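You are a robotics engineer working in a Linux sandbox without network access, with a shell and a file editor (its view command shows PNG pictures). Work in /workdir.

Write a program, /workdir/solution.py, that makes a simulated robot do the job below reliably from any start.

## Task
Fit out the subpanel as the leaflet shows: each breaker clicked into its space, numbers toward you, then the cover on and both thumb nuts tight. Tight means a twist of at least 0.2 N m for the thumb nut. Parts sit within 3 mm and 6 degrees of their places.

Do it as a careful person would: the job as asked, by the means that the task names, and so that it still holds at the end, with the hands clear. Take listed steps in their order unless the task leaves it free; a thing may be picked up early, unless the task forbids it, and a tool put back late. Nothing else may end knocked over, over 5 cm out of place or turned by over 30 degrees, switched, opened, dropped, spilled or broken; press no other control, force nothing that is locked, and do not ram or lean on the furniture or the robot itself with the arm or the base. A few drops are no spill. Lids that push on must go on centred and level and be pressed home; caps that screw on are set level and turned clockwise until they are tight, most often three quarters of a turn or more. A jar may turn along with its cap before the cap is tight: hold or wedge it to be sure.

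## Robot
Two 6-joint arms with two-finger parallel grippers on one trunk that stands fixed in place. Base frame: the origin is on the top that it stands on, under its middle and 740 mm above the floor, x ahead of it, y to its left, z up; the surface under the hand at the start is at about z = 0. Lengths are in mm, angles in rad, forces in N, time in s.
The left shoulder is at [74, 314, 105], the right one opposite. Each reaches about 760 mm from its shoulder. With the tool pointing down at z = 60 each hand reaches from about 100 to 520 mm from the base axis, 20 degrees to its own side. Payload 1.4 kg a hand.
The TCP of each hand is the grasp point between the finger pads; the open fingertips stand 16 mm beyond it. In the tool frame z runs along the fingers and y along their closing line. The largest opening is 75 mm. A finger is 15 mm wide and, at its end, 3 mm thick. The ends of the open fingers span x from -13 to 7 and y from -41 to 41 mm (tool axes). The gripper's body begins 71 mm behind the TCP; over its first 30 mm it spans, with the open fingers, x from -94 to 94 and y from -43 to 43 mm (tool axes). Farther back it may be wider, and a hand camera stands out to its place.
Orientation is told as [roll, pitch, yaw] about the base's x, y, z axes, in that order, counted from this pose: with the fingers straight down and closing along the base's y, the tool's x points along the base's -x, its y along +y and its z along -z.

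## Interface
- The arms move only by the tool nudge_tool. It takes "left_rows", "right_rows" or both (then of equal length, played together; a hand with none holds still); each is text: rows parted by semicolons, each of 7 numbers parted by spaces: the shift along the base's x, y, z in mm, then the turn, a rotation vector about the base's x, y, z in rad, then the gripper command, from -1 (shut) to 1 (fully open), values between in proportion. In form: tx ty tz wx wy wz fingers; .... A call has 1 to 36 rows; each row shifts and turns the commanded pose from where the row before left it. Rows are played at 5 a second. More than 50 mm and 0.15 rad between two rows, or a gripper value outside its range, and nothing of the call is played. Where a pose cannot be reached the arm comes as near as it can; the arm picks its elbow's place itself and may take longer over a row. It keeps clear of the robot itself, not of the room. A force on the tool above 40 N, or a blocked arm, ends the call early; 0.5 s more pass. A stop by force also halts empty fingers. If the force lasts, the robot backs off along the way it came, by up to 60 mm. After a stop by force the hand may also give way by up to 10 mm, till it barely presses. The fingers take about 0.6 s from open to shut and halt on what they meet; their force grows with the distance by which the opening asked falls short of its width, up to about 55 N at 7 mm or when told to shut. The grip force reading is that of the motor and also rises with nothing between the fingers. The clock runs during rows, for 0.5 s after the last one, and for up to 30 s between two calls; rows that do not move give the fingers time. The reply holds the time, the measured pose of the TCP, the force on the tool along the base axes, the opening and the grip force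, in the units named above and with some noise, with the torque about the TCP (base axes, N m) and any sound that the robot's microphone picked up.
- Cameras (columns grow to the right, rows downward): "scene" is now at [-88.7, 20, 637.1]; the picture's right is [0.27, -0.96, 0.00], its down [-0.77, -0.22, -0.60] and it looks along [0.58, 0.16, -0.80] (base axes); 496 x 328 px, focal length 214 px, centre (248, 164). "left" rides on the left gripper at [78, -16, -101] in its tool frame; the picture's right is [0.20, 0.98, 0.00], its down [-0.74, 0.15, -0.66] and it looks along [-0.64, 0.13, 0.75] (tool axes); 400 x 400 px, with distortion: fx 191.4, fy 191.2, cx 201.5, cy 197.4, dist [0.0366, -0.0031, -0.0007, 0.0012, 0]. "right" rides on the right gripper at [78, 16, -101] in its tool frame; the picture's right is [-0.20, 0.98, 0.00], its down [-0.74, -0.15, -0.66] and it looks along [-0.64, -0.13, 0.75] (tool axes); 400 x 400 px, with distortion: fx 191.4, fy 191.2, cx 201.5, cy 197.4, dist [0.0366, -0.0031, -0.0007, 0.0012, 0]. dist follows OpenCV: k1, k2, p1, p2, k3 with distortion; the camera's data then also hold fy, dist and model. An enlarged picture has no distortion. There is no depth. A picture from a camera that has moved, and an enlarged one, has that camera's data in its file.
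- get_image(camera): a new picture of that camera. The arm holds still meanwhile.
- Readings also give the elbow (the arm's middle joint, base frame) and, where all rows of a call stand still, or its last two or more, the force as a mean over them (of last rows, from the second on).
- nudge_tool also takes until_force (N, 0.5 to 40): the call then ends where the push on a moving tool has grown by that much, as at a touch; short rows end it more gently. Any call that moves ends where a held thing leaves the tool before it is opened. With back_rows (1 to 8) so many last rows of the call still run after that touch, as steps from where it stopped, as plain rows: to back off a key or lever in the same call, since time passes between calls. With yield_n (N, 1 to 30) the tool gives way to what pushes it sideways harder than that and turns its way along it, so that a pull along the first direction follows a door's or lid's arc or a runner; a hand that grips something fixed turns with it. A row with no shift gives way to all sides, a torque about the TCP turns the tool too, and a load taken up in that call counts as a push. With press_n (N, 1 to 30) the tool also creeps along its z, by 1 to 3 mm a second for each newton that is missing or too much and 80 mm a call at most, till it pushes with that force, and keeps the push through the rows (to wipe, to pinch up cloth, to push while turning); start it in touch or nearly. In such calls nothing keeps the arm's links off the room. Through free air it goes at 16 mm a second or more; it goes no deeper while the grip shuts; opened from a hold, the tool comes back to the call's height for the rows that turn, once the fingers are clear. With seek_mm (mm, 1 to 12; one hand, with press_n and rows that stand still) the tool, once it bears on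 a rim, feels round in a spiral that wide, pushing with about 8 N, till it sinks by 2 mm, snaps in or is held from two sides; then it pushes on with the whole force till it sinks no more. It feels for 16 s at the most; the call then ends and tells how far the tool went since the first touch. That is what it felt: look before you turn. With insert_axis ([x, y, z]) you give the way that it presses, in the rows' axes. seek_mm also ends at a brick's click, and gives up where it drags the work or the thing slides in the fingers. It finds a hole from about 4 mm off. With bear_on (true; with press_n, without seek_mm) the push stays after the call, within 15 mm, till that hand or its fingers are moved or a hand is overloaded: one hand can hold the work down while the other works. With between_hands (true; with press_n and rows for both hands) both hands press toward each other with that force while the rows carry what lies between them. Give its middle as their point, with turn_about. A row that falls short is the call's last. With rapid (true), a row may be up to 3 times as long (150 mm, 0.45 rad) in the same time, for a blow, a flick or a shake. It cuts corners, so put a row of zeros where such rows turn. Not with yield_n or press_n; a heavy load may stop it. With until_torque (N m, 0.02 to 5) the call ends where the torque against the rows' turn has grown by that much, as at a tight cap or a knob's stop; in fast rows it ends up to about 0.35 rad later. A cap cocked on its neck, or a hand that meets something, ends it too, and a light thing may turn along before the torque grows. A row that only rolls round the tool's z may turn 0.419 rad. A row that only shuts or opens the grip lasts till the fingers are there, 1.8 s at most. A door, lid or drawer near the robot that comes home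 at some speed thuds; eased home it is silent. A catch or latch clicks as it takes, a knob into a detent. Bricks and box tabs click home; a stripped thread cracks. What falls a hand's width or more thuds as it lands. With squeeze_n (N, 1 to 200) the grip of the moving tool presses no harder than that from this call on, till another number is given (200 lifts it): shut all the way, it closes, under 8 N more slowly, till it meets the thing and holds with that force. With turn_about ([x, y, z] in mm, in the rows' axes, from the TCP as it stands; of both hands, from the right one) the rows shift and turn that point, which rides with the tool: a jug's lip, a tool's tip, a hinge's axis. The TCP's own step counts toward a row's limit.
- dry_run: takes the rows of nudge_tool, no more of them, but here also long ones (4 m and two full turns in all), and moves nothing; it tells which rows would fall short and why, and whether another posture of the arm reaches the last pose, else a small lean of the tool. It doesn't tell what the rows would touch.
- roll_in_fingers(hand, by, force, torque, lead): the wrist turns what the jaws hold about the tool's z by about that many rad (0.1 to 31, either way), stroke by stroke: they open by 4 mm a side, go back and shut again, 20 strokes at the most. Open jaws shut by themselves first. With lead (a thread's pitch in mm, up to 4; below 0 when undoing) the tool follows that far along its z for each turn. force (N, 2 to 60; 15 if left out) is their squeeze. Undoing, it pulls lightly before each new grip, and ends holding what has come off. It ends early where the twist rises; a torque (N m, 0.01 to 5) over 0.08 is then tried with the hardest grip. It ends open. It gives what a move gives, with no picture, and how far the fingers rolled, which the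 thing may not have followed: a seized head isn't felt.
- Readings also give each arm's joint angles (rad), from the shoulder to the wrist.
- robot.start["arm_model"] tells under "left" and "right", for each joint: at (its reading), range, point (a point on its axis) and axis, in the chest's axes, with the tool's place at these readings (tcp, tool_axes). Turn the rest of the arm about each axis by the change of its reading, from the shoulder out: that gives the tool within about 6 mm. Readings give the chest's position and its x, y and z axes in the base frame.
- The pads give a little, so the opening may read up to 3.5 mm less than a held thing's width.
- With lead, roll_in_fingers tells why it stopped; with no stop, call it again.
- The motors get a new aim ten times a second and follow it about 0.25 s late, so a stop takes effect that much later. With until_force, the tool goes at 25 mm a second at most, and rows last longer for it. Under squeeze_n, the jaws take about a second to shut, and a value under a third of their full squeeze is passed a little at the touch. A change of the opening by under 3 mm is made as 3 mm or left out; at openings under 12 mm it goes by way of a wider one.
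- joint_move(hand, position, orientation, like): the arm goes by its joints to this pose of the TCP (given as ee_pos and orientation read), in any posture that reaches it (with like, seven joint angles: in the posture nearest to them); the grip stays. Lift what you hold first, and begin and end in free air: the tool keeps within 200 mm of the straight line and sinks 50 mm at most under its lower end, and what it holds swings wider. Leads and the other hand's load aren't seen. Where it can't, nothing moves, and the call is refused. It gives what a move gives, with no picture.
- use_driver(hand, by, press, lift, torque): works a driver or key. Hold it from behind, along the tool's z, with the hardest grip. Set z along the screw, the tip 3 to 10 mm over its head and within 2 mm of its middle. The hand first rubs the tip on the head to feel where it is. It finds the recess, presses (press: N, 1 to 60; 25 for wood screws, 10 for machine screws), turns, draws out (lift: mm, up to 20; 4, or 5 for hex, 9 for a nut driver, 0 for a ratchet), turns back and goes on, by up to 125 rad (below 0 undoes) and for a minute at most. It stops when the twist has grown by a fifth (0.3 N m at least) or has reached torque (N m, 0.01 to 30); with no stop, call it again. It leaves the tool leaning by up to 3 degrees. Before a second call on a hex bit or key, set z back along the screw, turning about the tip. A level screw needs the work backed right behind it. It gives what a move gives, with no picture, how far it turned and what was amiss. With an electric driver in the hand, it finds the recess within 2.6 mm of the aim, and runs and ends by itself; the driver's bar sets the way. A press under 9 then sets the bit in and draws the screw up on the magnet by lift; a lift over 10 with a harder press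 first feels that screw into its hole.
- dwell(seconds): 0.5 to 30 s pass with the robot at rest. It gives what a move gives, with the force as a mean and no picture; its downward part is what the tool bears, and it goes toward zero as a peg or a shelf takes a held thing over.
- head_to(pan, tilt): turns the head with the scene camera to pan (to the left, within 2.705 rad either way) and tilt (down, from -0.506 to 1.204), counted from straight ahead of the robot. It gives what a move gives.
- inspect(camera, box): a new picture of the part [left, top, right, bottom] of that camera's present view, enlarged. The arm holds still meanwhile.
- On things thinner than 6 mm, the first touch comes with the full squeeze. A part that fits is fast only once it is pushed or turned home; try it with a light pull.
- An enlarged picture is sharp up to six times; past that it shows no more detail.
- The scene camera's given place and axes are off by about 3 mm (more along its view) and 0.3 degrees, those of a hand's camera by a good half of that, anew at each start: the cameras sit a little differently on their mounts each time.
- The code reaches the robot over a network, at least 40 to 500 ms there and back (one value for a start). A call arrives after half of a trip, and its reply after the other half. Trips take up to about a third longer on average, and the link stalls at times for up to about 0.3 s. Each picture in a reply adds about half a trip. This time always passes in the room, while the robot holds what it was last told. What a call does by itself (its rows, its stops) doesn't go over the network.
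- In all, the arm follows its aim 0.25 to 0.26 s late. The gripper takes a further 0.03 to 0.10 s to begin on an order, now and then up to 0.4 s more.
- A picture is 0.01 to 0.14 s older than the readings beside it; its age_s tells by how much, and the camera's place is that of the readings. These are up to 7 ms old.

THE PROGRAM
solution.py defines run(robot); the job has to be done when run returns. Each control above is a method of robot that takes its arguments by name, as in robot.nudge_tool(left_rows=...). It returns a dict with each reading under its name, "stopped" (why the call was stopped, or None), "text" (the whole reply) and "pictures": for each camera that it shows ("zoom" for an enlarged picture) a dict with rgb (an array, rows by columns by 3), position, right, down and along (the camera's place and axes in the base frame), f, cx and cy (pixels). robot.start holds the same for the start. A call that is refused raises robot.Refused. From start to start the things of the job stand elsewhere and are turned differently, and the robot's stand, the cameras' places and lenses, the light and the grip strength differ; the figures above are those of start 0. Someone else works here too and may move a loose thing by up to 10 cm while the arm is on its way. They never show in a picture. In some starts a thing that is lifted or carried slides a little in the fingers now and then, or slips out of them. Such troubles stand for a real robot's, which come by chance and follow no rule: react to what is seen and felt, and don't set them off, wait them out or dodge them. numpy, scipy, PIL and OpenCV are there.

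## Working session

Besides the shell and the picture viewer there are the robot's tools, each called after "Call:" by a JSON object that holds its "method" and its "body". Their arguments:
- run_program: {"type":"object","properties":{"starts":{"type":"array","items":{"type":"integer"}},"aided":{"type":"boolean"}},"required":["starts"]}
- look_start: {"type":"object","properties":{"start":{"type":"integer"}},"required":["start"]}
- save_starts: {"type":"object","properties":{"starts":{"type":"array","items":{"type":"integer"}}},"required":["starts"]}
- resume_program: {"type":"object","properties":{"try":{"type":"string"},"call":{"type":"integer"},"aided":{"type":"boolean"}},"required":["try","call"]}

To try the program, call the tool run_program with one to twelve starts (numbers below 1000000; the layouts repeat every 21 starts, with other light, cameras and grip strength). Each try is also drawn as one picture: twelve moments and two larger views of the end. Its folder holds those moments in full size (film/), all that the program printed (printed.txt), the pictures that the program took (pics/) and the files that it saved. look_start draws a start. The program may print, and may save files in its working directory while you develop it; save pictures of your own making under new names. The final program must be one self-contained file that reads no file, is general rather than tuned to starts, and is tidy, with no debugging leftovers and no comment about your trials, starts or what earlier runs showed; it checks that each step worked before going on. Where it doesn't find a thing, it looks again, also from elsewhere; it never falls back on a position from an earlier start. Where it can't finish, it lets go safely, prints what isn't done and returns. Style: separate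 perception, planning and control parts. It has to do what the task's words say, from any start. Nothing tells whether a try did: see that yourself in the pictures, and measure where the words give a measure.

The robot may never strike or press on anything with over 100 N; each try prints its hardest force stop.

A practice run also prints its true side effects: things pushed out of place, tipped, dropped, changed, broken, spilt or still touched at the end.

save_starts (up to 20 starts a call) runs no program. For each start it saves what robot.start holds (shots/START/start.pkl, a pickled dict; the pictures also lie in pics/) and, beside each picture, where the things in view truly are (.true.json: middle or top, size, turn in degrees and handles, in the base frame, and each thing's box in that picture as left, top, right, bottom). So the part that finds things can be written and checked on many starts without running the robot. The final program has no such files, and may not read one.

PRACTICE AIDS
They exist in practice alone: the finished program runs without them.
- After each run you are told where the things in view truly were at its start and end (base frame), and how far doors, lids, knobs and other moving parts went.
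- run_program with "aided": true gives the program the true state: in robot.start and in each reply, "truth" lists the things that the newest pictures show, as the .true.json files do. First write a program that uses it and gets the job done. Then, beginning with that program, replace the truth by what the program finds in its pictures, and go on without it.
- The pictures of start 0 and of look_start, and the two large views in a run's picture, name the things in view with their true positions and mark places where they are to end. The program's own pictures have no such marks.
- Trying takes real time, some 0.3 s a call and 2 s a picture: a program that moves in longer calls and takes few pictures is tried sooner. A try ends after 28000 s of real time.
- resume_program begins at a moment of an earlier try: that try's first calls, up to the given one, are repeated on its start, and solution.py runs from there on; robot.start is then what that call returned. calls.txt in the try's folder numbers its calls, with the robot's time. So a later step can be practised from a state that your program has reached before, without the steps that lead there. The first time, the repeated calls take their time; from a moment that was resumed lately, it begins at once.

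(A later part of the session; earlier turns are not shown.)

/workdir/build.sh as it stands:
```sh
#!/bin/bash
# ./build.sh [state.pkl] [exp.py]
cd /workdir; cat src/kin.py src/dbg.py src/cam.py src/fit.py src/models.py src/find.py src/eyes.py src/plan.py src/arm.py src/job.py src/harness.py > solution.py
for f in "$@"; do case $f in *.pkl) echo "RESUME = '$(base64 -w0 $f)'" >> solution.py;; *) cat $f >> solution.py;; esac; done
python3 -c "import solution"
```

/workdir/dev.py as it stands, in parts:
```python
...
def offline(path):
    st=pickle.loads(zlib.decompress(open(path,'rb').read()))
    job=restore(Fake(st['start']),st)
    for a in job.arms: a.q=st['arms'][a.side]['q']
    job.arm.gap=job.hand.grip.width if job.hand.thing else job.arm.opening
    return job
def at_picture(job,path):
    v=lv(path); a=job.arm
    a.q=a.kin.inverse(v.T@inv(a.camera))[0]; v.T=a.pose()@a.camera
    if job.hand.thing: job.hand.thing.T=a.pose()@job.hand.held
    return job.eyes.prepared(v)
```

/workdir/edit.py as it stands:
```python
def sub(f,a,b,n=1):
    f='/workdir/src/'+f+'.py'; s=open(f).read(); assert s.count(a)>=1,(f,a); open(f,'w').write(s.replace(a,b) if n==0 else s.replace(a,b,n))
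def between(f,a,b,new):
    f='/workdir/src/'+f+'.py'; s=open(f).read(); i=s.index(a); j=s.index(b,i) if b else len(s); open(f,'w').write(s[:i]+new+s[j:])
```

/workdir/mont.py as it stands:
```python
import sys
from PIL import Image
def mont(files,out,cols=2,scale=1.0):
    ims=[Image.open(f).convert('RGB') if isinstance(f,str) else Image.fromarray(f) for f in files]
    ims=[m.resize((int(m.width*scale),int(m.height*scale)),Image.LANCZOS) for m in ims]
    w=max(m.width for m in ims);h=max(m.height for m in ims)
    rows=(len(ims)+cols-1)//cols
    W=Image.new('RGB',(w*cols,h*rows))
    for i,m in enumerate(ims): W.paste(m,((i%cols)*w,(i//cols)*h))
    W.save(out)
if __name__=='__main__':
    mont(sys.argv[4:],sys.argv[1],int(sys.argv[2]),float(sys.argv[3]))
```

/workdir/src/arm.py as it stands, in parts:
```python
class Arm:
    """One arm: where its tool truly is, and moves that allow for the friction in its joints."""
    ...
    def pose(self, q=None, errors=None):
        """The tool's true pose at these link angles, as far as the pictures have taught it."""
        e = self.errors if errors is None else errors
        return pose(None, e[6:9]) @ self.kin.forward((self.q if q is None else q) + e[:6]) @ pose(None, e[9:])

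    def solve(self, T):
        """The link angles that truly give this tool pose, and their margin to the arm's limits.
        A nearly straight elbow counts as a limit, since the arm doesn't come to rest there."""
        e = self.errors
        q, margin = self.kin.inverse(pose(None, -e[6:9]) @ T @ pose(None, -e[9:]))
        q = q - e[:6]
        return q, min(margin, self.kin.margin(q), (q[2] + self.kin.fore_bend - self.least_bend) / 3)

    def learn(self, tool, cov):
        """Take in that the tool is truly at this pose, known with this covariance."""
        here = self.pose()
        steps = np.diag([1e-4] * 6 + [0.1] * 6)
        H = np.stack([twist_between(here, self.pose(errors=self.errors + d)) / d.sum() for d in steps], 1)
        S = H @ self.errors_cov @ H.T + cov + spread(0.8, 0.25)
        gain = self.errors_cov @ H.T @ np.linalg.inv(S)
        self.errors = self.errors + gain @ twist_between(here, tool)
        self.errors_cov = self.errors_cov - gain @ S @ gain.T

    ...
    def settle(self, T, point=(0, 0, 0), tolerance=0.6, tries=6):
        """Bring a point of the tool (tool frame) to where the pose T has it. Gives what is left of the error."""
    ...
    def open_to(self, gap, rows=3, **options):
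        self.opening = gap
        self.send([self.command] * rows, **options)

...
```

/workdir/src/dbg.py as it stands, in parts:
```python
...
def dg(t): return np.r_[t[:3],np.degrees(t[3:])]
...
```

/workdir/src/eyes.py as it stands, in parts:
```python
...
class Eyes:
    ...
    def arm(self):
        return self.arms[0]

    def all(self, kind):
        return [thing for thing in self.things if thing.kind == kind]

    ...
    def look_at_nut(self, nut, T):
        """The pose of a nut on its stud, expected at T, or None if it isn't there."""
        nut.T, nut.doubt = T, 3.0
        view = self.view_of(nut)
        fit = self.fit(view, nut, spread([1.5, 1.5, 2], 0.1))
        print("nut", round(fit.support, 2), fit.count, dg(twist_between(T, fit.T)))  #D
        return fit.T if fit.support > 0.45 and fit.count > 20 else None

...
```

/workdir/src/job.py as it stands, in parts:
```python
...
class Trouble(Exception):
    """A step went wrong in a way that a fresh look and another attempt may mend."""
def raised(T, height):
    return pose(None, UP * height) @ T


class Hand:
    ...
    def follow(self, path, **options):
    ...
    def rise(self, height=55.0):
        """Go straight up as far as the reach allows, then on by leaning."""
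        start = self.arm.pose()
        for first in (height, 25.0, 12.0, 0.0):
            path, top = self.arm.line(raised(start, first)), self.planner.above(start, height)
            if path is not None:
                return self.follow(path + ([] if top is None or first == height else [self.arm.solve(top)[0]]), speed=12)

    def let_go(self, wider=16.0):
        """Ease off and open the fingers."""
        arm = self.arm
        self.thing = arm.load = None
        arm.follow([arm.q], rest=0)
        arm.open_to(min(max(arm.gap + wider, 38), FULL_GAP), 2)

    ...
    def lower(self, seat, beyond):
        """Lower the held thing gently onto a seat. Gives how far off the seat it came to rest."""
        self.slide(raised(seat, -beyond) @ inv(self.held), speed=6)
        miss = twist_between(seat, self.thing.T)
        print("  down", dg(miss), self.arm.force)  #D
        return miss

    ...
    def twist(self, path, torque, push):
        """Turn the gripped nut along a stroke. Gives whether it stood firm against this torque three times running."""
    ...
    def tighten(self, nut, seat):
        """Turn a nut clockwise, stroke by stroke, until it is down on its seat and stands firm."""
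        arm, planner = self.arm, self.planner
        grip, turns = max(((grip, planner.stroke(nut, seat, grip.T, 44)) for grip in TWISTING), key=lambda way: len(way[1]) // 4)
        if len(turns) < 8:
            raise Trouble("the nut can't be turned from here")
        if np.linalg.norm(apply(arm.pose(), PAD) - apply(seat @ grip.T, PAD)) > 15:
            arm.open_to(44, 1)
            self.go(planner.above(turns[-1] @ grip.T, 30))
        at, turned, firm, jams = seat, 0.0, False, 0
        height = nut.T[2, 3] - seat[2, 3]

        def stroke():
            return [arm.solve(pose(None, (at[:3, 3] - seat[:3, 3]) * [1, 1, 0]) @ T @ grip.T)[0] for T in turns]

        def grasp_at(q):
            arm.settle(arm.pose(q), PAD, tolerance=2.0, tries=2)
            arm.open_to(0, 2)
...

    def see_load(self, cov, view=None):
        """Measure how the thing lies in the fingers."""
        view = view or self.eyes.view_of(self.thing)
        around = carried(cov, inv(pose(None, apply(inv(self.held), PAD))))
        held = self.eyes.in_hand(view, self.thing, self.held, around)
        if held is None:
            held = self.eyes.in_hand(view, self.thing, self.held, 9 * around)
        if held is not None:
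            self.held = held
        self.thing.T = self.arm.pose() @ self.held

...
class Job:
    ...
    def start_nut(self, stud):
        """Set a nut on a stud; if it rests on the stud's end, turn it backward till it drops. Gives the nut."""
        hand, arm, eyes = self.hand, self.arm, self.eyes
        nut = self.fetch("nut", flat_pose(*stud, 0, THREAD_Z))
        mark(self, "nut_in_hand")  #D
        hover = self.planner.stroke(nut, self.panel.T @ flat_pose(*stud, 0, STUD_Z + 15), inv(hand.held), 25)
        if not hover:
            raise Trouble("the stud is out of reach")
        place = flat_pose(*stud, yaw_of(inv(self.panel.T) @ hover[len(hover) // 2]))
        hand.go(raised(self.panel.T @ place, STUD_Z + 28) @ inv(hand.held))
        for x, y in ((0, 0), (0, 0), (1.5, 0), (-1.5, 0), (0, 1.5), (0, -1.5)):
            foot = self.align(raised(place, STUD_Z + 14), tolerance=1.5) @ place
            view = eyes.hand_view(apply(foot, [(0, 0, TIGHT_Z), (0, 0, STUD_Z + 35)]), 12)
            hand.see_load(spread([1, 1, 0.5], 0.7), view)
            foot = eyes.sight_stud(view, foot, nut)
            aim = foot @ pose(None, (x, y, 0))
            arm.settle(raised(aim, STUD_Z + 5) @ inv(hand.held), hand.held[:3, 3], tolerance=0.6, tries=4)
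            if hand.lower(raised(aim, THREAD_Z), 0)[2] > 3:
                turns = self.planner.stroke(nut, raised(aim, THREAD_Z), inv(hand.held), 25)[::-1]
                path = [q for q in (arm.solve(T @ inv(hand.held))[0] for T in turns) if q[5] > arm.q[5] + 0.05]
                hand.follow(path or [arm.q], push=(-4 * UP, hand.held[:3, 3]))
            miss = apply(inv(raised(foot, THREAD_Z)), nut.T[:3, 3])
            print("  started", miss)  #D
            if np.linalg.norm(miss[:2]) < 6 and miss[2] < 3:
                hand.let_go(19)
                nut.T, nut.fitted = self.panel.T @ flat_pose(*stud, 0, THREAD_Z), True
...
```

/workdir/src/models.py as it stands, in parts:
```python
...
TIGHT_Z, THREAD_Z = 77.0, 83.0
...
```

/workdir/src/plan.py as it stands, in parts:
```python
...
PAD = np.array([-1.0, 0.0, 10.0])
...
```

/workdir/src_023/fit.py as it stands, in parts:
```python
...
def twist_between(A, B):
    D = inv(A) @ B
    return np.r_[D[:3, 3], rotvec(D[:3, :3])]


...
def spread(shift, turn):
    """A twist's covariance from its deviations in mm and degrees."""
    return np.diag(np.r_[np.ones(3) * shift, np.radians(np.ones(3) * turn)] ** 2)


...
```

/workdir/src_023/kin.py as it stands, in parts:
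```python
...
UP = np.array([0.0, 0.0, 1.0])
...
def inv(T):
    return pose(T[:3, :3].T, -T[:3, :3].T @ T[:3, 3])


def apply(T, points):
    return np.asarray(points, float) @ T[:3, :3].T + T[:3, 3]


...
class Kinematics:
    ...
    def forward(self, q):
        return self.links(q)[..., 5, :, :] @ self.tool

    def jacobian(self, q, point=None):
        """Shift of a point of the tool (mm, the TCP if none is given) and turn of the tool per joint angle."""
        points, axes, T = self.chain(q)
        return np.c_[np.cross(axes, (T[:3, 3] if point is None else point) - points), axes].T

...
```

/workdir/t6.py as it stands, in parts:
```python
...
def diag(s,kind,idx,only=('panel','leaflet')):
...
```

```bash
cd /workdir; for r in 023_start5 023_start7; do echo == $r; sed -n '/first thumb/,$p' runs/$r/printed.txt | grep -E "down|started|stroke [0-3] |^nut|stud|in hand" | head -40; done; sed -n '/def start_nut/,/def fit_nut/p' src_023/job.py
```

```text
== 023_start5
in hand 0.91 160 [-1.3  1.3 -1.2 -2.1  0.4  0.1]
in hand 0.94 39 [-0.2 -0.1  0.1  0.1  0.3  0. ]
in hand 0.94 40 [-0.1 -0.  -0.   0.1  0.2  0. ]
in hand 0.9 160 [ 0.2  0.2 -0.1  0.  -0.5  0. ]
stud 0.83 65 [ 0.3  1.1 -0.  -0.   0.  -0. ]
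  down [-0.3  0.  -1.7 -0.1  0.   0. ] [1.3 0.8 3.8]
  started [-0.7 -1.7 -2.7] 31
nut 0.82 240 [-1.2 -0.6 -2.1 -0.4  0.1 -0. ]
  stroke 0 3.5 False 23.9 [-1.7 -0.9 13.4]
  stroke 1 6.9 False 24.7 [-1.3 -1.  12.5]
  stroke 2 10.4 False 23.9 [-1.6 -1.1 13.3]
nut 0.81 234 [-1.1 -0.9 -2.3 -0.5  0.1 -0. ]
  stroke 3 13.9 False 24.7 [-1.7 -1.5 12.8]
nut 0.86 227 [-1.8 -1.2 -2.5 -0.5  0.3  0. ]
nut 0.8 224 [-2.8 -1.5 -2.1 -0.4  0.3 -0. ]
nut 0.79 235 [-1.5 -1.3 -2.2 -0.6  0.1 -0. ]
in hand 0.79 177 [-3.1  0.2  0.4  0.5 -0.6  0. ]
in hand 0.82 46 [ 0.1  0.   0.   0.4  0.3 -0. ]
in hand 0.8 46 [-0.   0.  -0.   0.2  0.2 -0. ]
in hand 0.79 155 [-0.1 -0.1  0.  -0.7 -0.5 -0. ]
stud 0.62 58 [ 0.6 -0.9  0.   0.   0.   0. ]
  down [ 0.2  0.2  0.2 -0.2  0.   0.1] [-0.5  0.1  1.7]
  started [ 2.4  0.9 -3.8] 29
nut 0.8 243 [-0.6  0.8 -0.6  0.   0.1  0. ]
  stroke 0 3.5 False 24.7 [-3.1  0.1 13.1]
  stroke 1 6.9 False 23.9 [-2.6  0.5 12.8]
  stroke 2 10.4 False 24.7 [-2.6  0.1 12.3]
nut 0.8 240 [-0.3 -0.1 -0.8 -0.1 -0.1  0. ]
  stroke 3 13.8 False 23.9 [-2.5  0.3 12.9]
nut 0.83 237 [ 0.5 -0.2 -1.1 -0.1 -0.1  0. ]
nut 0.85 239 [-0.6  0.  -1.   0.   0.2 -0. ]
nut 0.8 244 [ 0.7  0.4 -0.4 -0.   0.2  0. ]
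== 023_start7
in hand 0.84 178 [ 0.3 -3.  -0.  -2.1 -1.8 -1. ]
in hand 0.93 37 [-0.  -0.2  0.1 -0.4  0.3  0. ]
in hand 0.94 37 [-0.1 -0.1 -0.1 -0.2  0.1 -0. ]
in hand 0.89 179 [ 0.1  0.2 -0.   0.5 -0.1 -0.1]
stud 0.87 65 [ 0.5 -1.3  0.   0.   0.   0. ]
  down [ 0.2 -0.4  3.4  0.2  0.2  0.1] [5.1 1.6 1.8]
  started [ 1.2  0.9 -0.9] 30
nut 0.82 230 [ 0.9 -1.6 -1.7 -0.4 -0.   0. ]
  stroke 0 3.5 False 24.0 [ 3.7 -0.8 16.2]
  stroke 1 6.9 False 24.8 [ 3.4 -1.4 12.3]
  stroke 2 10.4 False 24.1 [ 1.8 -3.2 11.5]
nut 0.86 230 [ 0.7 -1.9 -1.5 -0.4  0.1 -0. ]
  stroke 3 13.8 False 24.8 [ 3.1 -1.5 12.3]
nut 0.81 226 [-0.  -3.1 -1.2 -0.5  0.   0. ]
nut 0.84 232 [ 0.3 -2.5 -1.5 -0.5  0.1 -0. ]
nut 0.85 236 [ 2.1 -1.1 -1.3 -0.4  0.  -0. ]
in hand 0.88 163 [ 2.2 -0.8 -0.4 -0.2  0.6  0.8]
in hand 0.85 35 [-0.1 -0.2 -0.1  0.6  0.1 -0. ]
in hand 0.82 35 [-0.  -0.  -0.   0.2 -0.  -0. ]
in hand 0.84 35 [ 0.   0.  -0.   0.1 -0.  -0. ]
in hand 0.89 160 [ 0.   0.1  0.1 -0.9  0.1  0.1]
stud 0.75 54 [ 0.2  0.6 -0.  -0.   0.  -0. ]
  down [-0.1  0.2  0.   0.1 -0.  -0. ] [-0.8 -1.7  3.9]
  started [1.4 3.4 0.3] 27
nut 0.83 241 [-0.1 -0.7  0.1 -0.   0.2 -0. ]
  stroke 0 3.5 False 24.5 [ 2.5 -4.7 13.7]
  stroke 1 7.1 False 24.8 [ 2.8 -4.7 12. ]
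  stroke 2 10.6 False 24.8 [ 2.7 -4.3 12.5]
nut 0.84 243 [ 0.3 -1.8  0.1 -0.1  0.1 -0.1]
  stroke 3 14.2 False 24.7 [ 3.  -4.7 12.8]
nut 0.84 250 [ 0.3 -1.5  0.  -0.1  0.1 -0.1]
nut 0.82 251 [ 0.6 -1.5 -0.3  0.   0.2  0. ]
nut 0.85 231 [ 0.8 -1.2  0.  -0.   0.2 -0. ]
    def start_nut(self, stud):
        """Set a nut on a stud and turn it till the thread takes it. Gives the nut and its seat."""
        hand, arm, eyes = self.hand, self.arm, self.eyes
        nut = self.fetch("nut", flat_pose(*stud, 0, THREAD_Z))
        mark(self, "nut_in_hand")  #D
        hover = self.planner.stroke(nut, self.panel.T @ flat_pose(*stud, 0, STUD_Z + 15), inv(hand.held), 25)
        if not hover:
            raise Trouble("the stud is out of reach")
        place = flat_pose(*stud, yaw_of(inv(self.panel.T) @ hover[len(hover) // 8]))
        hand.go(raised(self.panel.T @ place, STUD_Z + 28) @ inv(hand.held))
        for x, y in ((0, 0), (0, 0), (1.5, 0), (-1.5, 0), (0, 1.5), (0, -1.5)):
            foot = self.align(raised(place, STUD_Z + 14), tolerance=1.5) @ place
            view = eyes.hand_view(apply(foot, [(0, 0, TIGHT_Z), (0, 0, STUD_Z + 35)]), 12)
            hand.see_load(spread([1, 1, 0.5], 0.7), view)
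            foot = eyes.sight_stud(view, foot, nut)
            aim = foot @ pose(None, (x, y, 0))
            arm.settle(raised(aim, STUD_Z + 5) @ inv(hand.held), hand.held[:3, 3], tolerance=0.6, tries=4)
            hand.lower(raised(aim, THREAD_Z), 0)
            turns = self.planner.stroke(nut, raised(aim, THREAD_Z), inv(hand.held), 25)
            path = [q for q in (arm.solve(T @ inv(hand.held))[0] for T in turns) if q[5] < arm.q[5] - 0.05]
            hand.follow(path, push=(-4 * UP, hand.held[:3, 3]))
            miss = apply(inv(raised(foot, THREAD_Z)), nut.T[:3, 3])
            print("  started", miss, len(path))  #D
            if np.linalg.norm(miss[:2]) < 6 and miss[2] < 3:
                hand.let_go(19)
                nut.T, nut.fitted = self.panel.T @ flat_pose(*stud, 0, THREAD_Z), True
                return nut
            hand.rise(20)
            hand.go(raised(self.panel.T @ place, STUD_Z + 20) @ inv(hand.held))
        raise Trouble("the nut doesn't go onto its stud")

    def fit_nut(self, stud):
```

```bash
cd /workdir; ls runs/023_start17/pics | grep png | tail -22 | tr '\n' ' '; echo; ls runs/027_start17/pics | grep png | sort -n | head -12 | tr '\n' ' '; python3 mont.py /tmp/m.png 4 1 runs/023_start17/pics/{413,425,437}_zoom.png $(ls runs/027_start17/pics/*png | sort -t/ -k4 -n | sed -n '3,5p') runs/023_start5/pics/{475,487}_zoom.png
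```

```text
382_right.png 387_right.png 390_zoom.png 391_right.png 393_zoom.png 394_right.png 406_zoom.png 408_right.png 412_right.png 413_zoom.png 425_zoom.png 437_zoom.png 444_zoom.png 456_zoom.png 463_zoom.png 474_zoom.png 481_zoom.png 492_zoom.png 499_zoom.png 512_zoom.png 519_zoom.png 530_zoom.png 
427_zoom.png 440_zoom.png 467_zoom.png 493_zoom.png 521_zoom.png 549_zoom.png 578_zoom.png 612_zoom.png 642_zoom.png 674_zoom.png 697_zoom.png 768_zoom.png 
```

View /tmp/m.png

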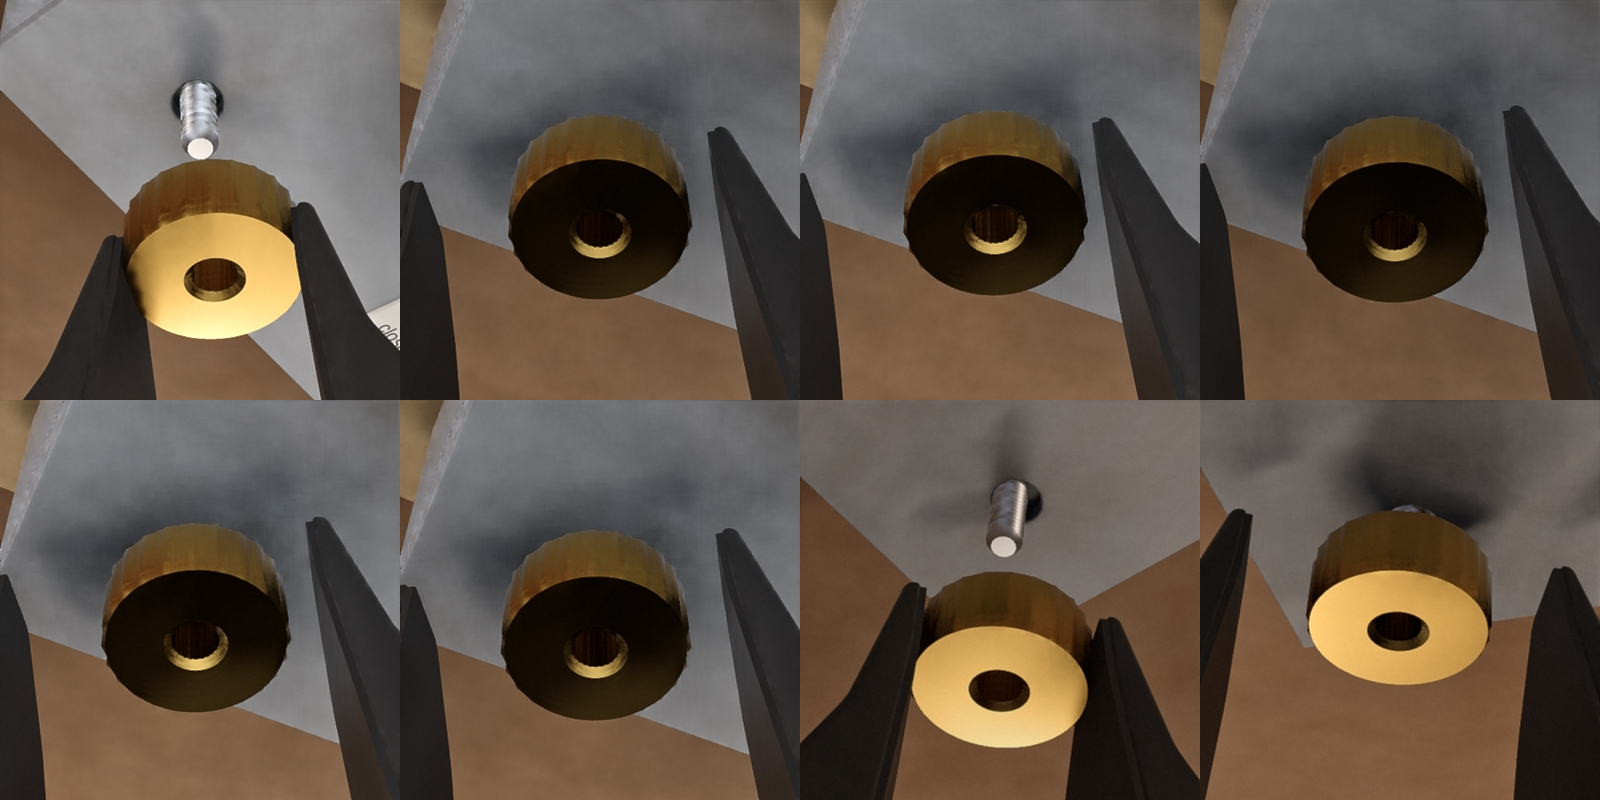

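```bash
cd /workdir; cat dev.py; cat edit.py; tail -5 runs/023_start17/calls.txt; ls runs/023_start17 runs/027_start17
```

```text
import json, glob, pickle, os, sys
from PIL import Image
def load_src(*names):
    for n in names: exec(compile(open(f'/workdir/src/{n}.py').read(),f'src/{n}.py','exec'),globals())
load_src('kin','cam')

from mont import mont
def lv(path):
    d=json.load(open(path.replace('.png','.json'))); d['rgb']=np.array(Image.open(path).convert('RGB')); return View(d)
def truth(s):
    out={}
    for t in json.load(open(f'/workdir/shots/{s%21}/pics/000_scene.true.json'))['things']:
        out.setdefault(t['name'],[]).append(flat_pose(t['centre'][0],t['centre'][1],np.radians(t['yaw'])))
    return out
def ortho(v,T,z,xr,yr,k=3,grid=20):
    xs=np.arange(xr[0],xr[1],1/k); ys=np.arange(yr[1],yr[0],-1/k)
    X,Y=np.meshgrid(xs,ys); P=apply(T,np.stack([X,Y,np.full_like(X,z)],-1))
    uv=v.project(P).astype(np.float32)
    im=cv2.remap(v.rgb,uv[...,0],uv[...,1],cv2.INTER_CUBIC)
    if grid:
        for x in range(int(np.ceil(xr[0]/grid))*grid,xr[1],grid):
            c=int((x-xr[0])*k); cv2.line(im,(c,0),(c,8),(0,255,0)); cv2.putText(im,str(x),(c-8,18),0,0.33,(0,255,0))
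        for y in range(int(np.ceil(yr[0]/grid))*grid,yr[1],grid):
            c=int((yr[1]-y)*k); cv2.line(im,(0,c),(8,c),(0,255,0)); cv2.putText(im,str(y),(10,c+3),0,0.33,(0,255,0))
    return im
load_src('fit','models','dbg','find','eyes','arm','plan','job','harness')
def draw(v,o,T,k=2,im=None):
    im=cv2.resize(v.rgb,None,fx=k,fy=k,interpolation=cv2.INTER_CUBIC) if im is None else im
    if len(o)==0: return im
    uv=o.project(T)[0]; n,f,w=o.match(T,2.5); miss=np.abs(((f-uv)*n).sum(1))
    for p,a,m in zip(uv,w,miss):
        cv2.circle(im,tuple(np.round(((p+.5)*k-.5)*4).astype(int)),4,(0,255,0) if a>.3 and m<1 else (255,255,0) if a>.3 else (255,0,255),-1,cv2.LINE_AA,2)
    return im
CAM_IN_TOOL={'left':pose(rot(np.radians([-34.4,-27.96,74.7])),(78.0,-16.3,-100.5)),'right':pose(rot(np.radians([-29.53,-36.22,96.83])),(77.6,15.9,-101.4))}
class Fake:
    class Refused(Exception): pass
    def __init__(s,start): s.start=start
def offline(path):
    st=pickle.loads(zlib.decompress(open(path,'rb').read()))
    job=restore(Fake(st['start']),st)
    for a in job.arms: a.q=st['arms'][a.side]['q']
    job.arm.gap=job.hand.grip.width if job.hand.thing else job.arm.opening
    return job
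def at_picture(job,path):
    v=lv(path); a=job.arm
    a.q=a.kin.inverse(v.T@inv(a.camera))[0]; v.T=a.pose()@a.camera
    if job.hand.thing: job.hand.thing.T=a.pose()@job.hand.held
    return job.eyes.prepared(v)
def sub(f,a,b,n=1):
    f='/workdir/src/'+f+'.py'; s=open(f).read(); assert s.count(a)>=1,(f,a); open(f,'w').write(s.replace(a,b) if n==0 else s.replace(a,b,n))
def between(f,a,b,new):
    f='/workdir/src/'+f+'.py'; s=open(f).read(); i=s.index(a); j=s.index(b,i) if b else len(s); open(f,'w').write(s[:i]+new+s[j:])
478 732.6 s nudge_tool
479 734.0 s nudge_tool
480 735.2 s nudge_tool
481 735.3 s inspect
482 737.9 s nudge_tool
runs/023_start17:
calls.txt
film
film.png
pics
printed.txt
solution.py
state_cover_in_hand_327.pkl
state_nut_in_hand_363.pkl
state_nut_started_378.pkl
state_nut_started_394.pkl
state_nut_started_412.pkl
state_nut_started_429.pkl
state_nut_started_446.pkl
state_nut_started_465.pkl
state_step1_30.pkl
state_step2_60.pkl
state_step3_102.pkl
state_step4_135.pkl
state_step5_168.pkl
state_step6_203.pkl
state_step7_232.pkl
state_step8_312.pkl
state_step9_345.pkl

runs/027_start17:
calls.txt
film
film.png
pics
printed.txt
solution.py
state_nut_started_1037.pkl
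state_nut_started_1226.pkl
state_nut_started_1231.pkl
state_nut_started_1375.pkl
state_nut_started_378.pkl
state_nut_started_550.pkl
state_nut_started_852.pkl
```

```bash
cd /workdir; cat > t10.py <<'E'
from dev import *
import io,contextlib
def go(state,pics):
    job=offline(state); job.hand.thing=None; job.arm.gap=44
    nut=[n for n in job.eyes.all('nut') if n.fitted][-1]
    for p in pics:
        v=at_picture(job,p); T=nut.T.copy()
        job.arm.doubt=lambda: spread(1,0.01)
        fit=job.eyes.fit(v,nut,spread([2,2,3],[4,4,0.1]))
        print(p,round(fit.support,2),fit.count,dg(twist_between(T,fit.T)),dg(np.sqrt(np.diag(fit.cov))))
go('runs/023_start17/state_nut_started_378.pkl',[f'runs/023_start17/pics/{n}_zoom.png' for n in (425,437,444,456)]+[f'runs/027_start17/pics/{n}_zoom.png' for n in (427,440,467,493,521,549,578,612,642,674,697,768)])
E
python3 t10.py; ls runs/023_start5/*.pkl runs/023_start7/*.pkl | grep nut; ls runs/023_start5/pics | grep png | sort -n | tail -24 | tr '\n' ' '
```

```text
runs/023_start17/pics/425_zoom.png 0.73 245 [ 0.4 -0.7  0.  -0.   0.5 -0. ] [0.1 0.1 0.1 0.2 0.2 0.1]
runs/023_start17/pics/437_zoom.png 0.73 231 [ 0.2 -0.8  0.   0.2  0.6 -0. ] [0.1 0.1 0.1 0.2 0.2 0.1]
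runs/023_start17/pics/444_zoom.png 0.75 261 [-0.  -0.4  0.2  0.1  0.6 -0. ] [0.1 0.1 0.1 0.2 0.2 0.1]
runs/023_start17/pics/456_zoom.png 0.73 259 [ 0.5 -1.1  0.  -0.   0.5 -0. ] [0.1 0.1 0.1 0.2 0.2 0.1]
runs/027_start17/pics/427_zoom.png 0.72 262 [ 0.4 -0.9  0.   0.   0.5 -0. ] [0.1 0.1 0.1 0.2 0.2 0.1]
runs/027_start17/pics/440_zoom.png 0.73 231 [ 0.3 -0.5  0.4  0.1  0.7 -0. ] [0.1 0.1 0.1 0.2 0.2 0.1]
runs/027_start17/pics/467_zoom.png 0.76 243 [ 0.  -0.7  0.3  0.   0.7 -0. ] [0.1 0.1 0.1 0.2 0.2 0.1]
runs/027_start17/pics/493_zoom.png 0.76 255 [-0.1 -0.5  0.4  0.2  0.7 -0. ] [0.1 0.1 0.1 0.2 0.2 0.1]
runs/027_start17/pics/521_zoom.png 0.73 259 [-0.4 -0.7  0.2  0.1  0.7 -0. ] [0.1 0.1 0.1 0.2 0.2 0.1]
runs/027_start17/pics/549_zoom.png 0.78 280 [-0.1 -0.6  0.2  0.2  0.6 -0. ] [0.1 0.1 0.1 0.2 0.2 0.1]
runs/027_start17/pics/578_zoom.png 0.78 281 [-0.3 -0.7  0.2  0.2  0.6 -0. ] [0.1 0.1 0.1 0.2 0.2 0.1]
runs/027_start17/pics/612_zoom.png 0.75 256 [-0.2 -0.4  0.2  0.2  0.6  0. ] [0.1 0.1 0.1 0.2 0.2 0.1]
runs/027_start17/pics/642_zoom.png 0.78 274 [-0.5 -0.7  0.  -0.2  0.9 -0. ] [0.1 0.1 0.1 0.2 0.2 0.1]
runs/027_start17/pics/674_zoom.png 0.8 280 [-0.2 -0.2  0.1  0.1  0.6 -0. ] [0.1 0.1 0.1 0.2 0.2 0.1]
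runs/027_start17/pics/697_zoom.png 0.73 262 [ 0.  -0.3 -0.   0.   0.7 -0. ] [0.1 0.1 0.1 0.2 0.2 0.1]
runs/027_start17/pics/768_zoom.png 0.77 223 [-0.1 -0.5 -3.3  0.2  0.8  0. ] [0.1 0.1 0.2 0.2 0.2 0.1]
runs/023_start5/state_nut_in_hand_418.pkl
runs/023_start5/state_nut_in_hand_542.pkl
runs/023_start5/state_nut_started_434.pkl
runs/023_start5/state_nut_started_552.pkl
runs/023_start7/state_nut_in_hand_574.pkl
runs/023_start7/state_nut_in_hand_690.pkl
runs/023_start7/state_nut_started_588.pkl
runs/023_start7/state_nut_started_705.pkl
458_zoom.png 459_left.png 467_zoom.png 470_left.png 474_left.png 475_zoom.png 487_zoom.png 511_zoom.png 531_zoom.png 551_zoom.png 578_zoom.png 583_zoom.png 584_left.png 586_zoom.png 587_left.png 598_zoom.png 600_left.png 602_left.png 603_zoom.png 611_zoom.png 637_zoom.png 661_zoom.png 685_zoom.png 717_zoom.png 
```

```bash
cd /workdir; cat > t11.py <<'E'
from dev import *
job=offline('runs/023_start17/state_nut_started_378.pkl')
for a in job.arms:
    q=np.array([0,0.1,1.7,1.3,1.57,0]); print(a.side,a.kin.signs,a.kin.jacobian(q)[3:,5], a.kin.forward(q)[:3,2])
E
python3 t11.py; grep -n "\[5\]" src/job.py src/plan.py src/arm.py
```

```text
right [1. 1.] [ 0.  0. -1.] [ 0.  0. -1.]
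left [-1. -1.] [-0.  0.  1.] [ 0. -0. -1.]
src/job.py:139:            start = arm.q[5]
src/job.py:140:            ahead = [q for q in path if q[5] < start - 0.03]
src/job.py:146:            firm = firm + 1 if slow and start - arm.q[5] < 0.15 else 0
src/job.py:170:            self.follow([q for q in stroke()[::-1] if q[5] > arm.q[5]] or stroke()[:1])
src/job.py:193:                start = arm.q[5]
src/job.py:195:                turned += start - arm.q[5]
src/job.py:478:                path = [q for q in (arm.solve(T @ inv(hand.held))[0] for T in turns) if q[5] > arm.q[5] + 0.05]
src/plan.py:235:        for T, (q, margin) in sorted(((T, self.arm.solve(T @ held)) for T in poses), key=lambda step: -step[1][0][5]):
src/plan.py:236:            if margin > 0.04 and abs(q[5]) < 1.8 and self.clearance(q, gap, obstacles, tips=False)[0] > 5:
```

```bash
cd /workdir
python3 - <<'E'
from edit import *
sub('arm','''    def learn(self, tool, cov):''','''    def roll(self, q=None):
        """How far the wrist is turned clockwise round the tool's axis; the two arms mirror each other."""
        return self.kin.signs[1] * (self.q if q is None else q)[5]

    def learn(self, tool, cov):''')
sub('plan','key=lambda step: -step[1][0][5])','key=lambda step: self.arm.roll(step[1][0]))')
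sub('job','''            start = arm.q[5]
            ahead = [q for q in path if q[5] < start - 0.03]''','''            start = arm.roll()
            ahead = [q for q in path if arm.roll(q) > start + 0.03]''')
sub('job','if slow and start - arm.q[5] < 0.15','if slow and arm.roll() - start < 0.15')
between('job','        at, turned, firm, jams = seat','    def see_load','''        at, turned, firm, jams = raised(seat, nut.T[2, 3] - seat[2, 3]), 0.0, False, 0

        def stroke():
            return [arm.solve(pose(None, (at[:3, 3] - seat[:3, 3]) * [1, 1, 0]) @ T @ grip.T)[0] for T in turns]

        def grasp_at(q):
            arm.settle(arm.pose(q), PAD, tolerance=2.0, tries=2)
            arm.open_to(0, 2)
            return abs(arm.gap - grip.width) < 3.5

        for count in range(int(60 / (0.1 * len(turns)))):
            self.follow([q for q in stroke()[::-1] if arm.roll(q) < arm.roll()] or stroke()[:1])
            if count % 3 == 0 or firm:
                at = self.eyes.look_at_nut(nut, raised(seat, max(at[2, 3] - seat[2, 3] - turned / (2 * np.pi), 0)))
                if at is None:
                    self.eyes.things.remove(nut)
                    raise Trouble("the nut isn't on its stud")
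                nut.T, turned = raised(seat, at[2, 3] - seat[2, 3]), 0.0
                print("  height %.1f" % (at[2, 3] - seat[2, 3]))  #D
            if firm and at[2, 3] < seat[2, 3] + 2.5:
                nut.T = seat
                return self.rise(45)
            if firm:
                jams, firm = jams + 1, False
                if jams > 2:
                    raise Trouble("the nut jams above its seat")
                for _ in range(jams):
                    self.follow(stroke())
                    if grasp_at(stroke()[-1]):
                        arm.follow(stroke()[::-1], speed=15, push=(2 * UP, PAD))
                    self.let_go(44 - arm.gap)
            if grasp_at(stroke()[0]):
                start, loose = arm.roll(), count >= 3 and at[2, 3] > seat[2, 3] + THREAD_Z - TIGHT_Z - 0.8
                firm = self.twist(stroke(), 0.33 if count * len(turns) < 450 else 0.24, 5.0 * loose)
                turned += arm.roll() - start
                print("  stroke", count, "%.1f" % turned, firm, arm.gap, apply(inv(seat) @ arm.pose(), PAD))  #D
            self.let_go(44 - arm.gap)
        raise Trouble("the nut doesn't come tight")

''')
sub('job','''"""Set a nut on a stud; if it rests on the stud's end, turn it backward till it drops. Gives the nut."""''','''"""Set a nut on a stud and turn it under a light push till the thread takes it. Gives the nut."""''')
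sub('job','hover[len(hover) // 2]','hover[len(hover) // 8]')
between('job','            if hand.lower(raised(aim, THREAD_Z), 0)[2] > 3:','            miss = apply(inv(raised(foot','''            hand.lower(raised(aim, THREAD_Z), 0)
            turns = self.planner.stroke(nut, raised(aim, THREAD_Z), inv(hand.held), 25)
            path = [q for q in (arm.solve(T @ inv(hand.held))[0] for T in turns) if arm.roll(q) > arm.roll() + 0.05]
            hand.follow(path or [arm.q], push=(-4 * UP, hand.held[:3, 3]))
''')
E
./build.sh; echo ok
```

```text
ok
```

Call:
{"method": "run_program", "body": {"starts": [17,14,1,12,3,6,8,9,11,13,15,18]}}

```text
start 17: the program ran to its end; ended at 823 s after 475 calls; force stops 0; side effects: none; picture: runs/028_start17/film.png
truly, at the start (base frame, mm): kitchen subpanel middle [379.0, -281.0, 45.0], turned -45.0 degrees; panel cover middle [311.0, 127.0, 11.0], turned -38.0 degrees; green double breaker middle [503.0, -521.0, 36.0], turned -36.0 degrees; red breaker middle [155.0, -176.0, 36.0], turned -50.0 degrees; blue breaker middle [729.0, -447.0, 36.0], turned -63.0 degrees; white breaker middle [165.0, -49.0, 36.0], turned -45.0 degrees; red breaker middle [495.0, -425.0, 36.0], turned -44.0 degrees; yellow breaker middle [67.0, -120.0, 36.0], turned -23.0 degrees; blue breaker middle [126.0, 34.0, 36.0], turned -15.0 degrees; thumb nut middle [586.0, -283.0, 8.0], turned -11.0 degrees; thumb nut middle [540.0, -445.0, 8.0], turned -15.0 degrees; subpanel leaflet middle [671.0, -58.0, 133.0], turned -39.0 degrees
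truly, at the end (base frame, mm): kitchen subpanel middle [379.0, -281.0, 45.0], turned -45.0 degrees; panel cover middle [377.0, -281.0, 85.0], turned -45.0 degrees; green double breaker middle [325.0, -227.0, 62.0], turned -45.0 degrees; red breaker middle [352.0, -254.0, 62.0], turned -45.0 degrees; blue breaker middle [442.0, -344.0, 62.0], turned -44.0 degrees; white breaker middle [388.0, -290.0, 62.0], turned -45.0 degrees; red breaker middle [406.0, -308.0, 62.0], turned -44.0 degrees; yellow breaker middle [424.0, -326.0, 62.0], turned -45.0 degrees; blue breaker middle [370.0, -272.0, 62.0], turned -45.0 degrees; thumb nut middle [586.0, -283.0, 8.0], turned -11.0 degrees; thumb nut middle [253.0, -255.0, 85.0], turned 139.0 degrees; subpanel leaflet middle [671.0, -58.0, 133.0], turned -39.0 degrees
igned [-0.2 -0.3  0.9  0.4 -0.  -0. ]
  down [-1.1 -0.6  0.4 -0.1  0.2  0.1] [4.5 0.1 7.6]
panel 0.8 708 [-0.7 -1.  -0.2 -0.4  0.4 -0.1]
=== the first thumb nut  t=471
move nut B0.3 None 
look nut 0.92 122 True [-0.9  0.7  0.3 -0.4  0.1 -3.8]
move nut B0.3 None 
grasp nut [ 2.3 -0.5  5.2] [0.5 0.5 2.7]
lifted 24.1 [-9.4  3.2 -3. ] lag [ -5.3  52.5 -69.1  40.6  -5.5   8.6]
in hand 0.95 154 [-1.2 -1.8  0.3 -0.9  0.1  0. ]
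  off [ 1.3  2.8 -5.5] [ 0.2  1.2 -0.1]
panel 0.68 411 [ 0.4 -0.9  0.2 -0.2 -0.  -0.3]
in hand 0.88 36 [ 0.  -0.1  0.1 -0.3  0.1  0. ]
panel 0.66 413 [ 1.1 -1.2  0.  -0.2 -0.1 -0.4]
in hand 0.89 37 [-0.  -0.1 -0.  -0.2 -0.   0. ]
  aligned [-0.1 -0.5  0.6 -0.1 -0.2  0.2]
in hand 0.93 145 [-0.   0.2 -0.1  0.3 -0.   0.1]
stud 0.78 67 [-1.1 -0.1  0.  -0.  -0.   0. ]
  down [-0.4 -0.5 -0.2 -0.2  0.2 -0. ] [2.6 1.4 1.6]
  started [ 2.4  0.2 -1.1]
nut 0.72 239 [ 1.  -0.4 -0.6 -0.3  0.1  0. ]
  height 5.4
  stroke 0 3.4 False 24.3 [-0.3  0.1 12. ]
  stroke 1 6.9 False 24.1 [-0.2  0.5 12.4]
  stroke 2 10.3 False 24.3 [-0.3  0.1 12.5]
nut 0.7 241 [ 0.   0.2 -0.3 -0.2  0.1  0. ]
  height 3.5
  stroke 3 3.4 False 24.8 [-0.9  0.3 11.9]
  stroke 4 6.9 False 24.8 [-0.9  0.1 12.6]
  stroke 5 10.3 False 24.4 [-0.8  0.3 13.5]
nut 0.7 235 [-0.2  0.1 -0.5 -0.3  0.3 -0. ]
  height 1.3
  stroke 6 3.4 False 23.9 [-0.5 -0.2 13.3]
  stroke 7 6.9 False 24.1 [-0.5 -0.4 13.6]
  stroke 8 10.3 False 24.1 [-0.2 -0.7 13.9]
nut 0.78 241 [ 0.6 -0.2 -0.2 -0.3  0.  -0.1]
  height -0.2
  stroke 9 0.4 True 23.8 [-0.  -0.3 13.1]
nut 0.76 258 [ 0.8 -0.2 -0.2 -0.3  0.  -0. ]
  height -0.2
=== the second thumb nut  t=779
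move nut B0.3 None 
look nut 0.0 200 False [-1.2 -0.5  0.  -0.   0.  -0. ]
Trouble with the second thumb nut: the nut is no longer where it was.
=== the second thumb nut  t=790
found nut [ 582. -281.] 3 
move nut B-0.3 [ 500. -166.    0.] 
look nut 0.73 177 True [-1.8 -0.4 -0.3 -0.2  0.3  1.5]
Trouble with the second thumb nut: the nut is out of reach.
=== the second thumb nut  t=806
Trouble with the second thumb nut: the nut is out of reach.
=== the second thumb nut  t=809
Trouble with the second thumb nut: the nut is out of reach.
=== the second thumb nut  t=811
Trouble with the second thumb nut: the nut is out of reach.
=== the second thumb nut  t=814
Trouble with the second thumb nut: the nut is out of reach.
=== the second thumb nut  t=816
Trouble with the second thumb nut: the nut is out of reach.
=== clearing the hand  t=820
Not done: the second thumb nut.

start 14: the program ran to its end; ended at 499 s after 303 calls; force stops 0; side effects: none; picture: runs/028_start14/film.png
truly, at the start (base frame, mm): kitchen subpanel middle [345.0, -168.0, 45.0], turned -97.0 degrees; panel cover middle [482.0, 184.0, 11.0], turned -80.0 degrees; green double breaker middle [253.0, -450.0, 36.0], turned -115.0 degrees; red breaker middle [163.0, -3.0, 36.0], turned -95.0 degrees; blue breaker middle [249.0, -590.0, 36.0], turned -115.0 degrees; white breaker middle [247.0, 148.0, 36.0], turned -55.0 degrees; red breaker middle [255.0, -376.0, 36.0], turned -102.0 degrees; yellow breaker middle [170.0, 287.0, 36.0], turned -56.0 degrees; blue breaker middle [232.0, 225.0, 36.0], turned -88.0 degrees; thumb nut middle [503.0, -296.0, 8.0], turned -112.0 degrees; thumb nut middle [358.0, -408.0, 8.0], turned -79.0 degrees; subpanel leaflet middle [658.0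, -355.0, 133.0], turned -98.0 degrees
truly, at the end (base frame, mm): kitchen subpanel middle [345.0, -168.0, 45.0], turned -97.0 degrees; panel cover middle [482.0, 184.0, 11.0], turned -80.0 degrees; green double breaker middle [355.0, -93.0, 62.0], turned -97.0 degrees; blue breaker middle [328.0, -503.0, 12.0], turned 89.0 degrees; yellow breaker middle [170.0, 287.0, 36.0], turned -56.0 degrees; thumb nut middle [358.0, -408.0, 8.0], turned -79.0 degrees
r in space 7  t=431
move yellow A1.0 [136.  86.   0.] 
   REPLY {'right hand out of reach, approached as far as the arm can': 'row 20 (row 20: the arm would meet the other arm; short by 12.0 mm and 0.017 rad)'}
Trouble with the yellow breaker in space 7: the arm was stopped.
=== the yellow breaker in space 7  t=441
move yellow A1.1 [136.  86.   0.] 
   REPLY {'right hand out of reach, approached as far as the arm can': 'row 10 (row 10: the arm would meet the other arm; short by 4.0 mm and 0.017 rad)'}
   joint_move refused
Trouble with the yellow breaker in space 7: the arm was stopped.
=== the yellow breaker in space 7  t=448
move yellow A1.1s0.2 [136.  86.   0.] 
look yellow 0.69 196 True [ 5.9 -0.2  5.8  0.4  0.1 -0.5]
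   turned 0.56
move yellow A1.0s0.2 [136.  86.   0.] 
   REPLY {'right hand out of reach, approached as far as the arm can': 'row 3 (row 3: the arm would meet the other arm; short by 4.0 mm and 0.017 rad)'}
Trouble with the yellow breaker in space 7: the arm was stopped.
=== the yellow breaker in space 7  t=459
Trouble with the yellow breaker in space 7: the yellow is out of reach.
=== the yellow breaker in space 7  t=464
move yellow A0.9 [136.  86.   0.] 
look yellow 0.75 338 True [-1.3 -1.9  4.9  0.3  0.4  0. ]
   turned 0.67
move yellow A0.9 [136.  86.   0.] 
   REPLY {'right hand out of reach, approached as far as the arm can': 'row 2 (row 2: the arm would meet the other arm; short by 13.0 mm and 0.017 rad)'}
Trouble with the yellow breaker in space 7: the arm was stopped.
=== the yellow breaker in space 7  t=474
move yellow A1.0 [136.  86.   0.] 
look yellow 0.72 311 True [-0.6  2.4  8.5  0.6  0.5 -0.5]
   turned 0.63
move yellow A1.0 [136.  86.   0.] 
   REPLY {'right hand out of reach, approached as far as the arm can': 'row 1 (row 1: the arm would meet the other arm; short by 13.0 mm and 0.017 rad)'}
   joint_move refused
Trouble with the yellow breaker in space 7: the arm was stopped.
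=== the yellow breaker in space 7  t=483
move yellow A1.0s0.2 [136.  86.   0.] 
look yellow 0.71 230 True [1.6 0.3 5.9 0.5 0.1 0.1]
   turned 0.57
move yellow A1.0s0.2 [136.  86.   0.] 
   REPLY {'right hand out of reach, approached as far as the arm can': 'row 5 (row 5: the arm would meet the other arm; short by 6.0 mm and 0.0 rad)'}
Trouble with the yellow breaker in space 7: the arm was stopped.
=== clearing the hand  t=495
Not done: the yellow breaker in space 7, the blue breaker in space 8, the cover, the first thumb nut, the second thumb nut.

start 1: the program ran to its end; ended at 1446 s after 755 calls; force stops 0; side effects: none; picture: runs/028_start1/film.png
truly, at the start (base frame, mm): kitchen subpanel middle [355.0, 185.0, 45.0], turned -143.0 degrees; panel cover middle [787.0, 239.0, 11.0], turned -122.0 degrees; green double breaker middle [127.0, -37.0, 36.0], turned -148.0 degrees; red breaker middle [505.0, 353.0, 36.0], turned -114.0 degrees; blue breaker middle [115.0, -188.0, 36.0], turned -120.0 degrees; white breaker middle [615.0, 371.0, 36.0], turned -114.0 degrees; red breaker middle [224.0, -10.0, 36.0], turned -126.0 degrees; yellow breaker middle [712.0, 479.0, 36.0], turned -146.0 degrees; blue breaker middle [589.0, 506.0, 36.0], turned -101.0 degrees; thumb nut middle [416.0, -17.0, 8.0], turned -156.0 degrees; thumb nut middle [232.0, -123.0, 8.0], turned -167.0 degrees; subpanel leaflet middle [570.0, -126.0, 133.0], turned -123.0 degrees
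truly, at the end (base frame, mm): kitchen subpanel middle [354.0, 185.0, 45.0], turned -143.0 degrees; panel cover middle [355.0, 185.0, 84.0], turned -142.0 degrees; green double breaker middle [415.0, 231.0, 62.0], turned -143.0 degrees; red breaker middle [324.0, 162.0, 62.0], turned -143.0 degrees; blue breaker middle [364.0, 193.0, 62.0], turned -142.0 degrees; white breaker middle [344.0, 177.0, 62.0], turned -142.0 degrees; red breaker middle [384.0, 208.0, 62.0], turned -142.0 degrees; yellow breaker middle [304.0, 146.0, 62.0], turned -143.0 degrees; blue breaker middle [284.0, 131.0, 62.0], turned -142.0 degrees; thumb nut middle [329.0, 78.0, 85.0], turned 10.0 degrees; thumb nut middle [397.0, 306.0, 85.0], turned 82.0 degrees; subpanel leaflet middle [570.0, -126.0, 133.0], turned -123.0 degrees
3.6]
  stroke 2 10.3 False 23.6 [-1.9  2.9 12.7]
nut 0.77 238 [ 0.7 -0.9 -0.2 -0.6  0.  -0. ]
  height 2.0
  stroke 3 3.4 False 24.7 [-1.8  2.9 13.3]
  stroke 4 6.9 False 23.6 [-1.6  2.9 13.4]
  stroke 5 10.3 False 24.7 [-1.3  3.5 12.1]
nut 0.82 247 [ 1.1 -0.3  0.  -0.6 -0.  -0. ]
  height 0.4
  stroke 6 3.4 False 23.6 [-0.8  4.6 12.4]
  stroke 7 6.9 False 24.7 [-1.3  3.4 12.5]
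  stroke 8 10.3 False 23.6 [-1.7  3.2 12.3]
nut 0.79 238 [ 0.9 -0.8 -0.9 -0.6  0.   0. ]
  height -0.9
  stroke 9 3.4 False 24.7 [-1.9  2.9 12.4]
   REPLY {'stopped': 'stopped in row 6 (left hand): the held thing left the tool'}
  stroke 10 4.3 False 0.0 [-14.3  -4.3  17.1]
  stroke 11 4.7 True 23.6 [ 1.6 -0.2 11.9]
nut 0.79 247 [ 1.7  0.  -1.6 -0.5  0.1  0. ]
  height -1.6
=== the second thumb nut  t=1125
move nut B0.2 None 
look nut 0.87 194 True [ 5.3 -2.7  2.3 -0.8  0.1  2. ]
move nut A0.2 None 
look nut 0.76 213 True [-0.9  1.2  3.6 -0.4 -0.1  0.5]
move nut A0.2 None 
grasp nut [ 1.4 -1.4  2.3] [ 4.2 -5.8  1.1]
lifted 23.6 [-5.7  5.3 -2.7] lag [ -3.8  29.8 -26.7  17.9  -7.6  -5.9]
in hand 0.91 154 [-1.1  0.5 -0.  -0.3  0.1 -0.4]
  off [ 0.3 -1.  -2.8] [ 0.6  0.  -0.3]
panel 0.74 403 [-1.   0.7  0.9  0.  -0.1 -0.2]
in hand 0.9 36 [ 0. -0. -0.  0.  0. -0.]
panel 0.74 400 [ 0.7  0.9  0.4  0.2 -0.3  0.3]
in hand 0.92 36 [-0.  -0.  -0.  -0.1  0.2 -0. ]
  aligned [ 1.5 -2.8 -0.3 -0.9 -0.1 -0.6]
panel 0.75 387 [ 0.3  0.6  0.7  0.2 -0.2  0.3]
in hand 0.89 36 [-0. -0. -0.  0. -0.  0.]
  aligned [ 0.2  0.1 -0.3 -0.2 -0.  -0. ]
in hand 0.89 163 [-0.1  0.   0.  -0.4  1.  -0. ]
stud 0.75 72 [ 0.1 -0.9  0.   0.   0.   0. ]
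  down [ 0.3 -0.4 -1.2  0.1 -0.   0.1] [ 0.7 -0.8  3.6]
  started [-0.2  3.6 -0.7]
nut 0.87 248 [-0.  -0.9 -0.4  0.  -0.1  0. ]
  height 5.6
  stroke 0 3.4 False 24.7 [-0.   3.9 14.3]
  stroke 1 6.9 False 23.9 [-0.1  4.4 13.8]
  stroke 2 10.3 False 24.7 [ 0.2  4.3 13.5]
nut 0.78 256 [ 0.  -1.1 -0.3 -0.  -0.2 -0. ]
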